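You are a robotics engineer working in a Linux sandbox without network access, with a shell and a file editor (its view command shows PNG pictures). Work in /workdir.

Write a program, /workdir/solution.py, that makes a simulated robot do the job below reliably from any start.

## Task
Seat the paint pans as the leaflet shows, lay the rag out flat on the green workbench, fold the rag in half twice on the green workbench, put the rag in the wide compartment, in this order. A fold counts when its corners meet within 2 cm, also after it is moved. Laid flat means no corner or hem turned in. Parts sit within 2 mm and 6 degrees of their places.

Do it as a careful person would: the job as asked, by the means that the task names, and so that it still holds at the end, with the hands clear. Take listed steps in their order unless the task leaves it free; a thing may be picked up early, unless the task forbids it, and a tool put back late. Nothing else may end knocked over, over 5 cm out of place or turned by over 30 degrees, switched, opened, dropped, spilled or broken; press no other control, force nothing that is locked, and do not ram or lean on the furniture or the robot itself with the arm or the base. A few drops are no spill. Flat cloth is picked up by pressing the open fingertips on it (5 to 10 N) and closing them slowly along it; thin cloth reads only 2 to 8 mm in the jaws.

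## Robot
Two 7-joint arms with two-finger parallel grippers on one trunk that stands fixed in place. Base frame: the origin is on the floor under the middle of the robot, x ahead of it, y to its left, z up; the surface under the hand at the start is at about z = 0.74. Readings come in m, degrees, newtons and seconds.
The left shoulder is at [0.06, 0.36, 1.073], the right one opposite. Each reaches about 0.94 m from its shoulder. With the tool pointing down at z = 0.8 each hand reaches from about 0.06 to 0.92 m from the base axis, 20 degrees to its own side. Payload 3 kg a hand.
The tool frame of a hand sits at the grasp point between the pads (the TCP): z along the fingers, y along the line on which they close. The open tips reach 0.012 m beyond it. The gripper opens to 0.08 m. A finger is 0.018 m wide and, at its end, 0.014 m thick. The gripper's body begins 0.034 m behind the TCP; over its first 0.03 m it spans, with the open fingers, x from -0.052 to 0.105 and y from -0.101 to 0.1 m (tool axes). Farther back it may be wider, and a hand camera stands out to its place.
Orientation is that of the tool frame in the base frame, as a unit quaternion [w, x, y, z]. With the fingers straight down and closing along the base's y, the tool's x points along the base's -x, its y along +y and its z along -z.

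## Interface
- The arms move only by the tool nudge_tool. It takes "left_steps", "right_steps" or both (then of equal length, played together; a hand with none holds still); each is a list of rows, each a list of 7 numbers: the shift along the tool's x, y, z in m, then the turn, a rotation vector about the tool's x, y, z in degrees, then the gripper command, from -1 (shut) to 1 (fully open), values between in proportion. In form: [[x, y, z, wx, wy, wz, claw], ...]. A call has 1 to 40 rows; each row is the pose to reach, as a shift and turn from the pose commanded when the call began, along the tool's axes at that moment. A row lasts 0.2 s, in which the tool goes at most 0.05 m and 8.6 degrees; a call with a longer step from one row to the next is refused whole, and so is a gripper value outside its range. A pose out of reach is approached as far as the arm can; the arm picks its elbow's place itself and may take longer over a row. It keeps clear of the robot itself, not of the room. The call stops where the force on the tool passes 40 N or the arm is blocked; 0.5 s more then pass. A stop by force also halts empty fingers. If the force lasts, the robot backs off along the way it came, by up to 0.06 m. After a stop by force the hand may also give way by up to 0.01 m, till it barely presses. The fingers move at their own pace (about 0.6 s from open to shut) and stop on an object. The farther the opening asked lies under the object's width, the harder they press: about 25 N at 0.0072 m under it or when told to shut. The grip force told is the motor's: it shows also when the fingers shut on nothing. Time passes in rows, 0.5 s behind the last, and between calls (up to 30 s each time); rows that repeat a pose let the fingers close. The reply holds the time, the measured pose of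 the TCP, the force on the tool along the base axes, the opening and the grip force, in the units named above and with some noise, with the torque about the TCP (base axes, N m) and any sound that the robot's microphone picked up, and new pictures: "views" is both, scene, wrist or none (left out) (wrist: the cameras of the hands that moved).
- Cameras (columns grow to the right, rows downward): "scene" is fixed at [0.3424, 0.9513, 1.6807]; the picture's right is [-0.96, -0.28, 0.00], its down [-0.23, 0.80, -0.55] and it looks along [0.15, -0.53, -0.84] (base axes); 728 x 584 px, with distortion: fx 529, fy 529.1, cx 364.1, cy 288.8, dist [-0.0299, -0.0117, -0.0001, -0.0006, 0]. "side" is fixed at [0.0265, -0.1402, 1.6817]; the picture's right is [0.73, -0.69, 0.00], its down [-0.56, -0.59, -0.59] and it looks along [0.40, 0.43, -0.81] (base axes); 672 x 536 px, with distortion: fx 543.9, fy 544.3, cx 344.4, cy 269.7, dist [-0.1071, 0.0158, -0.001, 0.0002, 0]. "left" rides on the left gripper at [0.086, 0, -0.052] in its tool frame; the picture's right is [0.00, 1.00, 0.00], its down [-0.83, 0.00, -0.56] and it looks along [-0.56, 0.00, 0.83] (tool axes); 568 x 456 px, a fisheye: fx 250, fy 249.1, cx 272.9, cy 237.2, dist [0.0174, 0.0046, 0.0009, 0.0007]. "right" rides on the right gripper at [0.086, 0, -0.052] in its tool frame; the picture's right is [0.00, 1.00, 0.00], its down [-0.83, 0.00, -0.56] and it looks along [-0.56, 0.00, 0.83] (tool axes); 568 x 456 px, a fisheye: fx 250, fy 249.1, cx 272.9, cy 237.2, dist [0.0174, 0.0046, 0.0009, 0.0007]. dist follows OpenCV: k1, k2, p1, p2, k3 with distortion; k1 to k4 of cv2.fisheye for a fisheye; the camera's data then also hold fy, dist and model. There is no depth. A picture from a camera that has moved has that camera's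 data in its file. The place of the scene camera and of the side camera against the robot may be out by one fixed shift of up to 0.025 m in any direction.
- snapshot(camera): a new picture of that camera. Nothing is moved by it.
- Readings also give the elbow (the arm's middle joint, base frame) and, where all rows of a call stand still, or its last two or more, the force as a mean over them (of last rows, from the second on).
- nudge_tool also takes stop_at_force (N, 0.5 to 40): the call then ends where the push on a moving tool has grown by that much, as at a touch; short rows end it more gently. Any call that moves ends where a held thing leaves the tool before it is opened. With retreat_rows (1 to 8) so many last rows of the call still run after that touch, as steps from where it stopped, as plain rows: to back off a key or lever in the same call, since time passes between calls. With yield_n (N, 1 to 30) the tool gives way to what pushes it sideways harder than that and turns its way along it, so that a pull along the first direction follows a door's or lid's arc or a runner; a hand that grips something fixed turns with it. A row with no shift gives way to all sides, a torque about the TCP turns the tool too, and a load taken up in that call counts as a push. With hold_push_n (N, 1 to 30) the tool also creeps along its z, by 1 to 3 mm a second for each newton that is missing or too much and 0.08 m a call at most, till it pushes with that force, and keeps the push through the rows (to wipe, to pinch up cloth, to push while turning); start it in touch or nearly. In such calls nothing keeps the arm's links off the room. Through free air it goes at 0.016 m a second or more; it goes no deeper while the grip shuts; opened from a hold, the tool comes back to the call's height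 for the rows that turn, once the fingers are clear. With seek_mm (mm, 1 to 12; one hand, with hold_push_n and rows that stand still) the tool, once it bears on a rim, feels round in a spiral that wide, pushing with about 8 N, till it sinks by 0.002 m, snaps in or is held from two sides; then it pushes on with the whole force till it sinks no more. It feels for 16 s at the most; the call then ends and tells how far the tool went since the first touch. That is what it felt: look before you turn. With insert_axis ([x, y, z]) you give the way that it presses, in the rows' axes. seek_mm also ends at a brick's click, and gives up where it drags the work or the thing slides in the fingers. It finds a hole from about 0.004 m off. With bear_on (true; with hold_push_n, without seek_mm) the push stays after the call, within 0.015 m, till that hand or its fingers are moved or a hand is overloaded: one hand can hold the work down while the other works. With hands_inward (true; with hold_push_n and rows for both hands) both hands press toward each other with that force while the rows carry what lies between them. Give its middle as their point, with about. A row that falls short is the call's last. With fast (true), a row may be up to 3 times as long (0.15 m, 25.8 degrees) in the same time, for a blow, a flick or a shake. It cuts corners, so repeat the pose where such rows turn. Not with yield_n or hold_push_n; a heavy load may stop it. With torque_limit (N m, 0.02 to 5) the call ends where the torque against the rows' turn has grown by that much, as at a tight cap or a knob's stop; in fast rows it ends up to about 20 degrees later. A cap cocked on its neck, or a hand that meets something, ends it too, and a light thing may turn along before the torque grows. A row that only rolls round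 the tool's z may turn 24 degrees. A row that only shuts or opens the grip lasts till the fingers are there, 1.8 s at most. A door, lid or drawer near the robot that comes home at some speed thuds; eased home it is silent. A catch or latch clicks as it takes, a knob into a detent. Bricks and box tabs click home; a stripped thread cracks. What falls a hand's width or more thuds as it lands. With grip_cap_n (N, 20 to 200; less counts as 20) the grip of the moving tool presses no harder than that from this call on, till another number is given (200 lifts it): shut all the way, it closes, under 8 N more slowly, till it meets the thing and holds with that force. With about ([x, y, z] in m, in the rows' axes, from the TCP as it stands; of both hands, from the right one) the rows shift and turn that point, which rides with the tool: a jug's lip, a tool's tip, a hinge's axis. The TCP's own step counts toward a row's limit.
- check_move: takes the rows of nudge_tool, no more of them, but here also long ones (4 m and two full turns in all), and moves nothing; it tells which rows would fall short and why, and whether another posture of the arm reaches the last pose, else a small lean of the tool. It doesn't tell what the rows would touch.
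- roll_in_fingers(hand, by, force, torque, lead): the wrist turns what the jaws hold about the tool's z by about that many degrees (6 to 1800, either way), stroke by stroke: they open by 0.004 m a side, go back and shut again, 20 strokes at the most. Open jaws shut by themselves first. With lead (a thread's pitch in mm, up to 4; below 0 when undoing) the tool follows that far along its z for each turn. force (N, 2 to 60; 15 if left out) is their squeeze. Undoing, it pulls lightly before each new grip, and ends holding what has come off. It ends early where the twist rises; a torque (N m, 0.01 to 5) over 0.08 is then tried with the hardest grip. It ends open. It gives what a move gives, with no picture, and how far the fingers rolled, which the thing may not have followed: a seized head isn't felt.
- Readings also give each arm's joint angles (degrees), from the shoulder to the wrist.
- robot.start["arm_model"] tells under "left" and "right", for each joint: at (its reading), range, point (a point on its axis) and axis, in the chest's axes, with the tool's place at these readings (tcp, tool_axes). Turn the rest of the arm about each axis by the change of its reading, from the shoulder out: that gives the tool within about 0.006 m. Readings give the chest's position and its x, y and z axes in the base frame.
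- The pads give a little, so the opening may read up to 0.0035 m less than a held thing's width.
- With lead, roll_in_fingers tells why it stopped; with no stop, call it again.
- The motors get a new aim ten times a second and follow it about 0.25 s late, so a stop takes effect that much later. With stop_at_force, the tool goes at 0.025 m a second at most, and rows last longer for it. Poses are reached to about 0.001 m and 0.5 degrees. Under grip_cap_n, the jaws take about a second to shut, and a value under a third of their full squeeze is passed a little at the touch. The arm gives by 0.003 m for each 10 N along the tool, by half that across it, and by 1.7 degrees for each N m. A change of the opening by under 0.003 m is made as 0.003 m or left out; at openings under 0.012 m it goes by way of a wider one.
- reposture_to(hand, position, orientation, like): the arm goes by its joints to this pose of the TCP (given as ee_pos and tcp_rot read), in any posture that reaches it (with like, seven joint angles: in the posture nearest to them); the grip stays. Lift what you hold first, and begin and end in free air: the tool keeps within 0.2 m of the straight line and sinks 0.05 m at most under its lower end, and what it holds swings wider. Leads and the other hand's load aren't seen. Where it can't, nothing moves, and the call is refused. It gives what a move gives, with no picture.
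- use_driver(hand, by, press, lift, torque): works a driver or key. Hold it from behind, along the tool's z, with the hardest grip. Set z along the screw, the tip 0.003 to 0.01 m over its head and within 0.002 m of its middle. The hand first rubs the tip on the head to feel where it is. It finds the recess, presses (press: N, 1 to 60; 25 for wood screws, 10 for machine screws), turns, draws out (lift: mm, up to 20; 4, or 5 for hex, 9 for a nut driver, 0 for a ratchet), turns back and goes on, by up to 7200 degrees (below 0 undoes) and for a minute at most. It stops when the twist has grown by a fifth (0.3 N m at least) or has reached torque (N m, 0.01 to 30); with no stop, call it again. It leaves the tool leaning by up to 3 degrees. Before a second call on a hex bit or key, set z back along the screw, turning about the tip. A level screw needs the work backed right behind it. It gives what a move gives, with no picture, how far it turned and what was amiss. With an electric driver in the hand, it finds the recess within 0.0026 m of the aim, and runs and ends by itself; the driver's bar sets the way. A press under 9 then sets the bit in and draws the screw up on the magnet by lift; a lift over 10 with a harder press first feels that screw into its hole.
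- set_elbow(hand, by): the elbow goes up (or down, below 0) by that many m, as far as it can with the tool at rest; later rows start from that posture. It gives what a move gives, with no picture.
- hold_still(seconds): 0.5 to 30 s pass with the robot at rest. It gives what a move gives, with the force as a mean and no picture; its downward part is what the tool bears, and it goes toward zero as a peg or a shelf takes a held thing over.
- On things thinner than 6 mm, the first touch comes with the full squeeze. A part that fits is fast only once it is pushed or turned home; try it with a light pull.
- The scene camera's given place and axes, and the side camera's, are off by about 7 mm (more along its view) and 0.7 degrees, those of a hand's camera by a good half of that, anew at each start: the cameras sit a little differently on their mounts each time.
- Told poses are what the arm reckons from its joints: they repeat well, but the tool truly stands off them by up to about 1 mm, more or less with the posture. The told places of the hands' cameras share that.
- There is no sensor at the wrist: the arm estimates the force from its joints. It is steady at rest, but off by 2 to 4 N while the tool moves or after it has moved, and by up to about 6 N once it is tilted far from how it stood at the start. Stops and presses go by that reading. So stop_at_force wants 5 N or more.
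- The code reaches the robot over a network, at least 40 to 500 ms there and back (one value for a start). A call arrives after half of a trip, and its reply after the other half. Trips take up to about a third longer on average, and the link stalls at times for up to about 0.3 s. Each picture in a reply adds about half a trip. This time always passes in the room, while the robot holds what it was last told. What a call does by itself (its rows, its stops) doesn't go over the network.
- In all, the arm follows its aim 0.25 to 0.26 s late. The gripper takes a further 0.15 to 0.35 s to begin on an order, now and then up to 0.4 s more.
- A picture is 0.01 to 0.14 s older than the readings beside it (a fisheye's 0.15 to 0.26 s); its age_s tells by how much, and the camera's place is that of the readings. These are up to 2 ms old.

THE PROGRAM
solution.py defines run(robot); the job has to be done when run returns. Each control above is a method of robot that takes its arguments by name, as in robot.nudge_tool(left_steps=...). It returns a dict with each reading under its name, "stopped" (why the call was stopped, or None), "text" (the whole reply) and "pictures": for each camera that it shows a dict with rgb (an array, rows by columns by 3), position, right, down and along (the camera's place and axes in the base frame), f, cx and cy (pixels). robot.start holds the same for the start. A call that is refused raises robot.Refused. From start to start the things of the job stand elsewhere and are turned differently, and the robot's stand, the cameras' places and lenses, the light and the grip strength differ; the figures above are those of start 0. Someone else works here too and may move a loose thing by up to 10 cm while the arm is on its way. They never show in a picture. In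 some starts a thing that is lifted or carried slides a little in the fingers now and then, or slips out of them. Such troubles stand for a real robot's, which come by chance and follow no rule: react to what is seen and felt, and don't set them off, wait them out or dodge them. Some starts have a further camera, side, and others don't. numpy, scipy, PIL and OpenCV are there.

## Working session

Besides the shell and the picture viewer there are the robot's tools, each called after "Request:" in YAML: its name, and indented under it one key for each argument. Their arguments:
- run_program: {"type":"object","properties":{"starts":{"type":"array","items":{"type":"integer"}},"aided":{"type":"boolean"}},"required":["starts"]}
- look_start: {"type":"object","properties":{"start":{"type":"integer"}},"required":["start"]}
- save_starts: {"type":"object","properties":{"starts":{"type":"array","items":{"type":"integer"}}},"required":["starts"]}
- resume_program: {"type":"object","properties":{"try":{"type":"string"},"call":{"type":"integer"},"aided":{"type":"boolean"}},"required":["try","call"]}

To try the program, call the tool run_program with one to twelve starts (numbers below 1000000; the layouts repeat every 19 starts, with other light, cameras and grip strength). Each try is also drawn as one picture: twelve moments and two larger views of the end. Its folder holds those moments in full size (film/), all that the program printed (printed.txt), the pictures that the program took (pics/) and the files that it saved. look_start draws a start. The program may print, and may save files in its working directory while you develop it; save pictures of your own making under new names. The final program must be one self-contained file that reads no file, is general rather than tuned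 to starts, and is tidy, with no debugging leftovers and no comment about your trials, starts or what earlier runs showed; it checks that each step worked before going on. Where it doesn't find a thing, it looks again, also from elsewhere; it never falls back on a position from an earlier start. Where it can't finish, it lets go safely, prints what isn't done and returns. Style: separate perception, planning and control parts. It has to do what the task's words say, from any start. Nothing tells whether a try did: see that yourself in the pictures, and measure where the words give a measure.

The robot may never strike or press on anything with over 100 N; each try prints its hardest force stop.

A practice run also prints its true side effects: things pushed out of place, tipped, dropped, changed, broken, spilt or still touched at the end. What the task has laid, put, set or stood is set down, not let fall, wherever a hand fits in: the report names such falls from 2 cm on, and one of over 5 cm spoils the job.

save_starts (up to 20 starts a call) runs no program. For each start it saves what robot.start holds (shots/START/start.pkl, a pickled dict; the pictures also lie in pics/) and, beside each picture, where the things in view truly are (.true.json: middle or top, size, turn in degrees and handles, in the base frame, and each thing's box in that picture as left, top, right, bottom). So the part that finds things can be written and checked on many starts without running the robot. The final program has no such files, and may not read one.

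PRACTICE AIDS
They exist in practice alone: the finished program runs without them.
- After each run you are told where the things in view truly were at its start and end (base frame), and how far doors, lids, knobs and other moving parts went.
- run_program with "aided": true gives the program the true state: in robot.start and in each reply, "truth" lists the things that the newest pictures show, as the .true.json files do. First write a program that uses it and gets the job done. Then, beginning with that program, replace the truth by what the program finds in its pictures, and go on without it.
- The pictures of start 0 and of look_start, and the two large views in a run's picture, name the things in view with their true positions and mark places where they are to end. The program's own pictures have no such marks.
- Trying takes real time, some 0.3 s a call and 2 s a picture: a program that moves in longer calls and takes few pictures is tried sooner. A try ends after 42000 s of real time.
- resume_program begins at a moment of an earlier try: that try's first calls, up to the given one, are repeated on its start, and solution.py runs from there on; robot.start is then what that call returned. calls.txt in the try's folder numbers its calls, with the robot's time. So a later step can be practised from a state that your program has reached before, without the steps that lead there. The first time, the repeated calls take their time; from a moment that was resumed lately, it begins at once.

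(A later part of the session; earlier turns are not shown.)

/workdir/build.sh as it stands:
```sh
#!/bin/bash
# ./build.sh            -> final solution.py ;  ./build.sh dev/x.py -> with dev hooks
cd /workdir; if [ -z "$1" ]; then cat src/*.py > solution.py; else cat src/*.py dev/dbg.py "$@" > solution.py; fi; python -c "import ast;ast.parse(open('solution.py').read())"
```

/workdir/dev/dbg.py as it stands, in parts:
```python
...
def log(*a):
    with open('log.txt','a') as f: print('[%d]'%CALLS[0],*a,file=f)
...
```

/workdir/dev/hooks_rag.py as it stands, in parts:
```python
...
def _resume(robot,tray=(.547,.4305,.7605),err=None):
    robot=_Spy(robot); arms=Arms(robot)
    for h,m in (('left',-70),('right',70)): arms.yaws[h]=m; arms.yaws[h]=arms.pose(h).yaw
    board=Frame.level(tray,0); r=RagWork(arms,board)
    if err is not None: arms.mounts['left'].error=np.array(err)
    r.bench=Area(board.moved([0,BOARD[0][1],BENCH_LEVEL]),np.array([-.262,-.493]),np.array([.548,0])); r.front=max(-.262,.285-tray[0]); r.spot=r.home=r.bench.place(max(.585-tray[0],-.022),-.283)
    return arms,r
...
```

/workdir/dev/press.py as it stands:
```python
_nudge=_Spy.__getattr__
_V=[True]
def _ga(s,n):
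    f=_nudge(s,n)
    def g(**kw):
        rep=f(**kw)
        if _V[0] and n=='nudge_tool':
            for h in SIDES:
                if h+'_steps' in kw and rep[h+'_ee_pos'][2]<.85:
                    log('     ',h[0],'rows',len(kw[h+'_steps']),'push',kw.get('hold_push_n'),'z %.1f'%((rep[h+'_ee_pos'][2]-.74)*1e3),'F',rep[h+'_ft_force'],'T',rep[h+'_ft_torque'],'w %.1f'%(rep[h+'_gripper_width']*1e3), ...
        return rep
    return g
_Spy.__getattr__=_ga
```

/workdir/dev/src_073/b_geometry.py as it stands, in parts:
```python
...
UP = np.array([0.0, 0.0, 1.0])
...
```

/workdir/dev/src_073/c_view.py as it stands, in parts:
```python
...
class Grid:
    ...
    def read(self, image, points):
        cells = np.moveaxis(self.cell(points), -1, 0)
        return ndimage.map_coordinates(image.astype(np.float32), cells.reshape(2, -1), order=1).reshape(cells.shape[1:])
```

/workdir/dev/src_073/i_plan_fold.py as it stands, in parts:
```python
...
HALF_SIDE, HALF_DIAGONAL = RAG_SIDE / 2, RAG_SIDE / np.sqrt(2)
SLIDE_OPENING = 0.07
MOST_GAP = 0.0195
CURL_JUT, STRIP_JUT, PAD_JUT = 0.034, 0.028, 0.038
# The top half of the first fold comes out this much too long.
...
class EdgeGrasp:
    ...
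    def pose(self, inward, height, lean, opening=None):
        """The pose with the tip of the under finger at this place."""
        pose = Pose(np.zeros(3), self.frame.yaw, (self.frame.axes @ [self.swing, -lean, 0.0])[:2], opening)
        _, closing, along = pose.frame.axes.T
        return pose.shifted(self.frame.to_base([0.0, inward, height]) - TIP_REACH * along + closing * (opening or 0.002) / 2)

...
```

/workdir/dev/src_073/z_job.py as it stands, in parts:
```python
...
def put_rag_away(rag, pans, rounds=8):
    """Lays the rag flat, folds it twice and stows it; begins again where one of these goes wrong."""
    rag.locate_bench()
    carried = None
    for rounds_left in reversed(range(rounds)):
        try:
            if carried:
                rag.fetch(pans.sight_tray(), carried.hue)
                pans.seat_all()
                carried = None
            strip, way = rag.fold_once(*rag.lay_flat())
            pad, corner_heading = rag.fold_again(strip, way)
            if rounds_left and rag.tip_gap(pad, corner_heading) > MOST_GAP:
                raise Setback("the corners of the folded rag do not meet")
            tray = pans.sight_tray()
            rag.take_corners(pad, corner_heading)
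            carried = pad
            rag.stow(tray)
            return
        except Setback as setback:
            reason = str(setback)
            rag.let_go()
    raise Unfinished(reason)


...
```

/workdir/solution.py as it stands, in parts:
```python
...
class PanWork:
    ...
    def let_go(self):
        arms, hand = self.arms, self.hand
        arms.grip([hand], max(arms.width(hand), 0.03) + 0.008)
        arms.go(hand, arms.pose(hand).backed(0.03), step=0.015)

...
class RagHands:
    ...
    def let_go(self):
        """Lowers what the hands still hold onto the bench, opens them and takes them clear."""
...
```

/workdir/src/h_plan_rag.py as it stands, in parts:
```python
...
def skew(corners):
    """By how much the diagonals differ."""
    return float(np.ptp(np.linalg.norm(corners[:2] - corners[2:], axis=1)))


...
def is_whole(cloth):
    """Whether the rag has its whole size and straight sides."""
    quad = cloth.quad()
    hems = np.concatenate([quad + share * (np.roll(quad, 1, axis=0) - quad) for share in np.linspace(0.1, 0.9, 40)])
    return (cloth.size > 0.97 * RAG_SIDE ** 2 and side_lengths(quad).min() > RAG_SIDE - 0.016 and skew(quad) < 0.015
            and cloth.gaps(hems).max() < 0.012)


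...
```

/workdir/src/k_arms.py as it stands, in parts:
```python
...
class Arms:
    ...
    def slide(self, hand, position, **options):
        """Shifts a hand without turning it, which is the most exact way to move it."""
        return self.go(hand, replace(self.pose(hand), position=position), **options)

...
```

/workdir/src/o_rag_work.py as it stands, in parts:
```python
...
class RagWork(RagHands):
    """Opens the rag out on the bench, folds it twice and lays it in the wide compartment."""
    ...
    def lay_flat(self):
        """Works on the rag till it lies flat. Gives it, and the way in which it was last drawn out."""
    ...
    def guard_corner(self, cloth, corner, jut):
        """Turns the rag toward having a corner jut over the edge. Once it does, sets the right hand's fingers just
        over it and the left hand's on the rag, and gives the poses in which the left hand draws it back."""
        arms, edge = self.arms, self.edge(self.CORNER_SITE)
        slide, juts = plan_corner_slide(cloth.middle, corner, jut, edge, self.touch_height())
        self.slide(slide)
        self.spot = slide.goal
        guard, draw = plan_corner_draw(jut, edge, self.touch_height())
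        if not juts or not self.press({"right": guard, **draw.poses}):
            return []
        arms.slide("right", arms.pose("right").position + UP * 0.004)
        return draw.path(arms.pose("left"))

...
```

View /workdir/v/a.png

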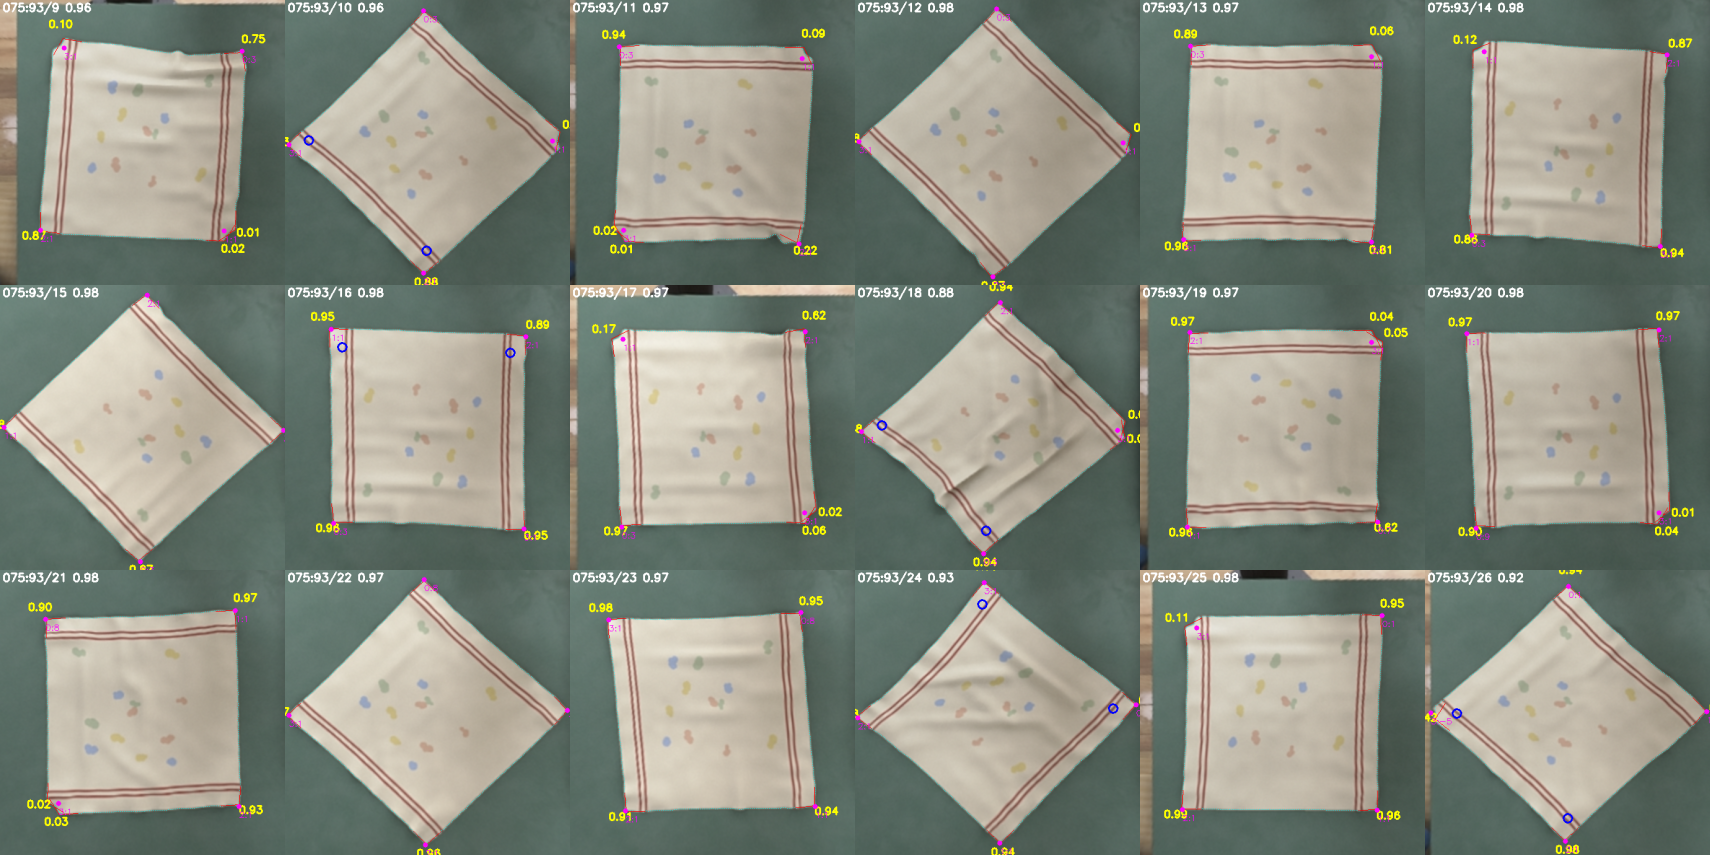

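```bash
cd /workdir && python - <<'E'
import re
L=open('runs/075_start93/log.txt').read().split('\n')
for i,l in enumerate(L):
    if '  draw' in l:
        g=L[i-1]; p=L[i-2]; hov=next(x for x in L[i::-1] if ' r rows' in x and ' z 88' in x)
        z=lambda s: float(re.search(r' z ([\d.]+)',s)[1]); F=lambda s: eval(re.search(r'F (\[.*?\])',s)[1])[2]
        nxt=next(x for x in L[i:] if ' look ' in x)
        print('lift %.1f  load %.1f (pressed %.1f) ->'%(z(g)-z(p),F(g)-F(hov),F(p)-F(hov)),nxt[:100])
E
grep -h -A3 "  draw" runs/070_start*/log.txt runs/059_start*/log.txt | grep " look " | cut -c1-110
```

```text
lift 0.3  load 0.3 (pressed 8.1) -> [164] look 10 L1 size 0.95 [308 314 305 318]  open 0.96 0.747 ears OPEN [ 4  6  4 16] z [3 1 1 1] t 
lift 0.3  load 1.2 (pressed 6.7) -> [197] look 12 L1 size 0.98 [312 313 312 321]  open 0.98 0.748 ears OPEN [ 4  4  5 16] z [3 1 1 1] t 
lift 0.1  load 0.5 (pressed 8.1) -> [235] look 15 L1 size 0.98 [316 317 307 317]  open 0.98 0.748 ears OPEN [5 3 3 5] z [3 1 1 1] t 1814
lift 0.1  load 2.9 (pressed 8.2) -> [277] look 18 L1 size 0.88 [300 306 276 315]  open 0.88 0.761 ears  t 1916
lift 0.3  load 1.8 (pressed 9.5) -> [331] look 22 L1 size 0.97 [314 313 308 317]  open 0.97 0.748 ears OPEN [2 5 3 6] z [8 1 1 1] t 2060
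lift 0.4  load 0.7 (pressed 7.9) -> [357] look 24 L1 size 0.93 [317 300 311 314]  open 0.93 0.749 ears  t 2120
lift 0.3  load 1.4 (pressed 7.3) -> [391] look 26 L1 size 0.92 [285 337 298 313] cut open 0.92 0.749 ears  t 2206
lift 0.4  load 0.3 (pressed 7.5) -> [424] look 28 L1 size 0.94 [310 308 307 316]  open 0.94 0.747 ears  t 2290
lift 0.6  load -0.3 (pressed 8.7) -> [465] look 31 L1 size 0.96 [313 309 308 318]  open 0.96 0.747 ears OPEN [2 5 4 3] z [1 1 1 1] t 2400
lift 0.5  load 1.6 (pressed 9.4) -> [497] look 33 L1 size 0.95 [309 305 306 318]  open 0.95 0.747 ears OPEN [1 5 3 4] z [1 1 1 1] t 2483
lift 0.4  load 1.6 (pressed 9.0) -> [529] look 35 L1 size 0.97 [314 315 305 321]  open 0.97 0.748 ears OPEN [ 2  4  4 17] z [1 1 3 1] t 
lift 0.5  load 0.7 (pressed 9.1) -> [555] look 37 L1 size 0.99 [319 313 320 315]  open 0.99 0.749 ears WHOLE [ 3  4 16  2] z [1 1 3 1] t
lift 0.2  load 2.1 (pressed 9.4) -> [584] look 39 L1 size 0.91 [308 308 286 317]  open 0.91 0.755 ears  t 2686
[346] look 7 L1 size 1.01 [314 313 315 319]  open 1.0 0.765 ears FLAT [3 4 6 1] z [ 1  1  1 25] t 733
[368] look 9 L1 size 1.00 [313 313 315 318]  open 1.0 0.746 ears FLAT [2 4 5 2] z [1 1 1 1] t 778
[554] look 30 L1 size 1.00 [312 316 316 315]  open 1.0 0.746 ears FLAT [4 3 3 3] z [1 1 1 1] t 1281
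[778] look 50 L1 size 1.01 [313 315 316 315]  open 1.0 0.747 ears FLAT [3 4 2 1] z [4 1 1 1] t 1917
[444] look 17 L1 size 1.01 [314 313 314 317]  open 1.0 0.749 ears FLAT [1 2 5 4] z [1 3 1 9] t 967
[331] look 7 L1 size 1.00 [320 313 316 314]  open 1.0 0.748 ears FLAT [4 5 4 5] z [1 1 1 1] t 587
[296] look 5 L1 size 0.99 [313 311 311 316]  open 1.0 0.754 ears FLAT [5 3 2 4] z [1 2 4 1] t 561
[385] look 12 L1 size 0.92 [308 309 286 306]  open 0.92 0.754 ears  t 805
[427] look 15 L1 size 0.92 [302 308 306 312]  open 0.92 0.751 ears  t 917
[466] look 18 L1 size 0.98 [318 314 311 319]  open 0.99 0.747 ears OPEN [2 4 4 5] z [6 5 1 1] t 1027
[506] look 21 L1 size 0.94 [309 308 305 314]  open 0.94 0.75 ears  t 1138
[547] look 24 L1 size 0.95 [316 307 308 316]  open 0.95 0.747 ears OPEN [2 4 2 6] z [6 5 1 1] t 1257
[577] look 26 L1 size 0.99 [318 313 311 319]  open 0.99 0.747 ears OPEN [2 4 3 5] z [5 5 2 1] t 1338
[423] look 13 L1 size 0.98 [312 311 310 316]  open 0.98 0.756 ears OPEN [ 5  4  3 12] z [ 1 12  1 16] t 973
[448] look 15 L1 size 0.98 [318 308 315 316]  open 0.98 0.756 ears WHOLE [12  2  3  5] z [ 1 12  1 16] t 1034
[473] look 17 L1 size 0.99 [316 314 314 317]  open 0.99 0.756 ears FLAT [3 4 3 2] z [ 1 14  1 16] t 1095
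[495] look 19 L1 size 0.98 [316 313 314 316]  open 0.98 0.756 ears OPEN [3 7 3 1] z [ 1  8  1 16] t 1140
[544] look 24 L1 size 0.99 [314 313 319 316]  open 1.0 0.749 ears FLAT [2 5 4 5] z [1 8 1 2] t 1272
[273] look 4 L1 size 0.99 [311 308 315 318]  open 1.0 0.749 ears OPEN [2 4 3 4] z [1 1 1 3] t 460
[338] look 10 L1 size 1.00 [313 315 305 318]  open 1.0 0.749 ears FLAT [4 2 5 2] z [1 1 1 2] t 616
[380] look 14 L1 size 0.97 [313 313 303 315]  open 0.98 0.749 ears OPEN [3 2 3 2] z [1 1 1 2] t 703
[438] look 19 L1 size 1.01 [319 317 313 319]  open 1.0 0.751 ears WHOLE [ 3  3  4 20] z [1 1 1 2] t 854
[472] look 22 L1 size 0.97 [313 309 311 318]  open 0.98 0.747 ears OPEN [3 3 4 4] z [1 1 1 2] t 934
[497] look 24 L1 size 0.99 [318 312 315 317]  open 1.0 0.746 ears FLAT [3 2 6 3] z [1 1 1 1] t 991
[528] look 27 L1 size 0.99 [318 311 316 318]  open 1.0 0.748 ears FLAT [3 2 4 3] z [1 1 1 1] t 1052
[347] look 9 L1 size 1.01 [313 311 317 317]  open 1.0 0.754 ears FLAT [1 5 4 1] z [ 1 14  1  1] t 685
[391] look 15 L1 size 1.01 [316 314 315 319]  open 1.0 0.749 ears WHOLE [3 3 2 8] z [1 1 1 1] t 783
```

```bash
cd /workdir && python - <<'E'
def sub(f,a,b,n=1):
    s=open(f).read(); assert s.count(a)==n,(f,a,s.count(a))
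    open(f,'w').write(s.replace(a,b))
sub('src/o_rag_work.py','''        arms.slide("right", arms.pose("right").position + UP * 0.004)
''','''        touch = arms.pose("right").position
        for height in (0.006, GUARD_GAP):
            arms.slide("right", touch + UP * height)
''')
sub('src/i_plan_fold.py','SLIDE_OPENING = 0.07\n','SLIDE_OPENING = 0.07\nGUARD_GAP = 0.0012\n')
sub('src/h_plan_rag.py','RAG_SIDE - 0.016 and skew(quad) < 0.015','RAG_SIDE - 0.016 and skew(quad) < 0.03')
E
awk -F'[][]' '$2>=205 && $2<=300' runs/070_start93/log.txt | cut -c1-150; awk -F'[][]' '$2>=395 && $2<=425' runs/070_start88/log.txt | cut -c1-150;  grep -h tray runs/070_start88/log.txt
```

```text
[205]   lower True [[0.0, 0.0, 0.4], [0.0, -0.1, -0.6]] n 2 held-true (array([ 0.32, -0.41, -1.04]), [0.028, 0.046, 0.014], None)
[209]   seated blue True [ 0.5  -0.11 -1.01] tilt 1.4 box [-0.04  0.07  0.53]
[211]   seated purple False None box [-0.05 -0.22  0.3 ]
[213]   seated black False None box [-0.29 -0.5  -0.04]
[213]   seated brown False [ 0.12  0.24 -1.1 ] tilt 0.3 box [-0.29 -0.5  -0.04]
[213]   seated teal False None box [-0.29 -0.5  -0.04]
[213] == PANS t 304
[215] bench [ 333 -146  740]
[219] look 0 L1 size 0.22 [191 108 172 109]  open 0.21 0.807 ears  t 313
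[219]   plan stretch 0.10 out [ 1. -0.]
[224]   pinch True l [523 188 759] y-98 w2.3 r [505  21 759] y104 w3.1  c1@24 c3@35
[234] look 1 L1 size 0.74 [265 312 282 251]  open 0.75 0.766 ears  t 358
[234]   plan hem 0.47 out [-1. -0.]
[239]   pinch True l [525 158 759] y-100 w2.5 r [557 -98 759] y103 w6.0  c1@22 c0@37
[248] look 2 L1 size 0.97 [317 306 317 309]  open 0.96 0.757 ears OPEN [16  3  5  1] z [1 1 1 3] t 399
[248]   turn out
[248]   slide [558  65] [613  97] 88
[257] look 3 L1 size 0.98 [306 319 309 310]  open 0.97 0.75 ears OPEN [15  3  5  1] z [1 1 1 3] t 425
[257]   turn out
[257]   slide [612  94] [583  42] 49
[268]   draw [-6.4, 36.3, 20.4, 124.0, -29.8, 24.2, -51.9]
[273] look 4 L1 size 0.99 [311 308 315 318]  open 1.0 0.749 ears OPEN [2 4 3 4] z [1 1 1 3] t 460
[273]   plan hem 1.02 out [ 0.7 -0.7]
[278]   pinch False l [767  97 759] y-136 w0.0 r [576 -91 759] y46 w3.1  c0@38 c1@34
[284] look 5 L1 size 0.97 [309 297 316 308]  open 0.97 0.755 ears OPEN [1 5 3 4] z [1 1 1 3] t 488
[284]   plan hem 1.02 out [-0.7  0.7]
[289]   pinch True l [583 273 759] y-134 w4.3 r [407  75 759] y45 w2.5  c3@36 c2@37
[298] look 6 L1 size 1.00 [315 313 315 311]  open 1.0 0.749 ears FLAT [4 4 2 5] z [1 1 1 2] t 532
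[300]   curls est [1 1 1 1] true [1 1 1 2]
[300] == flat [-1. -0.]
[397]   pinch True l [749  -8 759] y-162 w4.5 r [505 -48 759] y3 w5.3  c1@28 c0@39
[407] look 12 L1 size 0.98 [307 310 317 311]  open 0.98 0.763 ears WHOLE [ 8  4 14  5] z [ 1 12  2 23] t 934
[407]   turn out
[407]   slide [618 116] [484  92] 45
[418]   draw [2.6, 25.1, 8.1, 145.2, -21.0, 10.6, -59.5]
[419]    stopped: in row 2 (left hand): the force on the tool passed its limit at 54 N (the readings
[419]    FORCE nudge_tool {'hold_push_n': 10} [('left', [0.4839, 0.2483, 0.754], [-2.0, -0.3, 2.6], [2.6, 25.1, 8.2, 145.2, -20.9, 10.7, -59.6]), ('ri
[423] look 13 L1 size 0.98 [312 311 310 316]  open 0.98 0.756 ears OPEN [ 5  4  3 12] z [ 1 12  1 16] t 973
[423]   turn out
[423]   slide [486 147] [514 148] 46
[11] tray [497.01 531.46 760.21] -0.14 [ 6.71  0.26 -2.68 -0.01  0.06 -0.06]
```

```bash
cd /workdir && cat > /tmp/run.py <<'E'
def run(robot):
    arms,r=_resume(robot,(.59667,.48044,.7601),np.array([-2.05,-1.56,3.45,-.43,-.07,-.11])*[1e-3,1e-3,1e-3,1,1,1])
    r.spot=np.array([.612,.094,.74]); r.front=-.262
    RagWork.MOST_STEPS=4
    try: r.lay_flat()
    except Unfinished: pass
E
./build.sh dev/hooks_rag.py dev/press.py /tmp/run.py && echo ok
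```

```text
ok
```

Request:
resume_program:
  try: "070_start93"
  call: 257
  aided: true

```text
start 93: the program ran to its end; ended at 468 s after 22 calls; force stops 0; side effects: none; picture: runs/076_start93/film.png
truly, at the start (base frame, m): yellow paint pan middle [0.458, 0.68, 0.756], turned 1.0 degrees; orange paint pan middle [0.395, 0.598, 0.756], turned 3.0 degrees; red paint pan middle [0.458, 0.516, 0.756], turned 0.0 degrees; pink paint pan middle [0.365, 0.439, 0.755], turned 68.0 degrees; purple paint pan middle [0.405, 0.795, 0.756], turned 77.0 degrees; blue paint pan middle [0.458, 0.434, 0.756], turned 3.0 degrees; teal paint pan middle [0.458, 0.598, 0.756], turned -3.0 degrees; green paint pan middle [0.36, 0.519, 0.752], turned 180.0 degrees; brown paint pan middle [0.361, 0.705, 0.753], turned -27.0 degrees; black paint pan middle [0.458, 0.762, 0.756], turned -2.0 degrees; rag middle [0.51, 0.124, 0.768], its own corners [[0.561, 0.139, 0.743], [0.503, 0.202, 0.76], [0.581, 0.139, 0.794], [0.533, 0.0, 0.741]], 21% lying open; green workbench top [0.757, 0.568, 0.74], turned 90.0 degrees; wide compartment top [0.627, 0.691, 0.755], turned 90.0 degrees; paint board middle [0.565, 0.598, 0.75], turned -90.0 degrees; sketch box middle [0.627, 0.598, 0.761], turned -90.0 degrees
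truly, at the end (base frame, m): yellow paint pan middle [0.683, 0.548, 0.762], turned -89.0 degrees; orange paint pan middle [0.684, 0.514, 0.762], turned -90.0 degrees; red paint pan middle [0.683, 0.481, 0.762], turned -90.0 degrees; pink paint pan middle [0.682, 0.446, 0.762], turned -90.0 degrees; purple paint pan middle [0.683, 0.412, 0.762], turned -90.0 degrees; blue paint pan middle [0.581, 0.548, 0.762], turned -90.0 degrees; teal paint pan middle [0.582, 0.514, 0.762], turned -90.0 degrees; green paint pan middle [0.581, 0.481, 0.762], turned 90.0 degrees; brown paint pan middle [0.58, 0.447, 0.762], turned -90.0 degrees; black paint pan middle [0.581, 0.413, 0.762], turned -90.0 degrees; rag middle [0.614, 0.099, 0.741], its own corners [[0.836, 0.096, 0.741], [0.614, -0.122, 0.741], [0.398, 0.1, 0.741], [0.615, 0.322, 0.743]], 100% lying open; green workbench top [0.757, 0.568, 0.74], turned 90.0 degrees; wide compartment top [0.627, 0.691, 0.755], turned 90.0 degrees; sketch box middle [0.627, 0.598, 0.761], turned -90.0 degrees; blue t-shirt middle [0.815, -0.279, 0.735], its own corners (two of the hem, then the upper outer ends) [[0.82, -0.198, 0.702], [0.838, -0.274, 0.701], [0.717, -0.295, 0.701], [0.888, -0.218, 0.703]], the middle of its top edge [0.762, -0.371, 0.702], 17% lying open; paint board middle [0.565, 0.598, 0.75], turned -90.0 degrees
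```

```bash
cd /workdir; grep -v " l rows" runs/076_start93/log.txt | cut -c1-130 | tail -14
```

```text
[5]       r rows 3 push None z 25.5 F [-0.2, 1.2, 0.0] T [-0.11, -0.03, 0.0] w 70.0 | []
[6]       r rows 9 push 8.55 z 13.8 F [-0.4, 1.0, 7.1] T [-0.27, -0.14, 0.04] w 70.0 | ['left_mean force: [1.03, -0.36, 3.6]', 'ri
[7]       r rows 23 push 8.55 z 13.8 F [-2.0, 2.1, 7.1] T [-0.3, -0.03, 0.14] w 70.0 | []
[8]       r rows 3 push None z 78.9 F [-0.4, 1.3, -0.3] T [-0.15, -0.06, 0.14] w 70.0 | []
[10]       r rows 6 push None z 88.5 F [1.1, 0.8, 0.1] T [0.0, -0.09, 0.05] w 0.0 | ['left_mean force: [1.48, -2.03, 2.58]', 'righ
[11]       r rows 3 push None z 25.0 F [0.6, 1.1, 0.8] T [-0.07, 0.0, 0.04] w 0.0 | []
[12]       r rows 9 push 8.4 z 13.9 F [-0.1, 1.1, 8.1] T [-0.2, 0.08, 0.08] w 0.0 | ['left_mean force: [1.62, -0.97, 3.62]', 'righ
[13]       r rows 9 push 8.4 z 13.9 F [0.2, 1.2, 7.9] T [-0.19, 0.1, 0.08] w 0.0 | ['left_mean force: [0.29, -1.15, 7.69]', 'right
[14]       r rows 1 push None z 15.1 F [-0.1, 1.7, 0.0] T [-0.24, -0.13, -0.07] w 0.0 | []
[15]       r rows 1 push None z 15.4 F [-0.2, 1.7, -0.2] T [-0.25, -0.13, -0.07] w 0.0 | []
[15]   draw [-7.5, 40.2, 21.7, 117.1, -30.6, 28.1, -53.1]
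[18]       r rows 3 push None z 85.9 F [0.3, 1.4, 0.0] T [-0.28, 0.01, -0.14] w 0.0 | []
[20] look 1 L1 size 0.99 [310 308 316 317]  open 1.0 0.749 ears FLAT [1 4 3 4] z [1 1 1 3] t 465
[22]   curls est [1 1 1 4] true [1 1 1 3]
```

```bash
cd /workdir && python - <<'E'
def sub(f,a,b,n=1):
    s=open(f).read(); assert s.count(a)==n,(f,a,s.count(a))
    open(f,'w').write(s.replace(a,b))
sub('src/z_job.py','''            reason = str(setback)
            rag.let_go()
''','''            reason = str(setback)
            print(f"Setback: {reason}.")
            rag.let_go()
''')
E
./build.sh && cat > dev/unused.py <<'E'
import ast,collections
t=ast.parse(open('/workdir/solution.py').read()); defs=set(); used=collections.Counter()
for n in ast.walk(t):
    if isinstance(n,(ast.FunctionDef,ast.ClassDef)): defs.add(n.name)
    elif isinstance(n,ast.Name):
        if isinstance(n.ctx,ast.Store): defs.add(n.id)
        else: used[n.id]+=1
    elif isinstance(n,ast.Attribute):
        if isinstance(n.ctx,ast.Store): defs.add(n.attr)
        else: used[n.attr]+=1
    elif isinstance(n,ast.alias): defs.add(n.asname or n.name)
    elif isinstance(n,ast.arg): defs.add(n.arg)
print('unused',sorted(d for d in defs if not used[d]))
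import builtins
print('undefined',sorted({n.id for n in ast.walk(t) if isinstance(n,ast.Name) and n.id not in defs and not hasattr(builtins,n.id)}))
E
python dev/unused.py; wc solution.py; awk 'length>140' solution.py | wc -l
```

```text
unused ['_', '__init__']
undefined ['trouble']
  2435  13582 118978 solution.py
0
```

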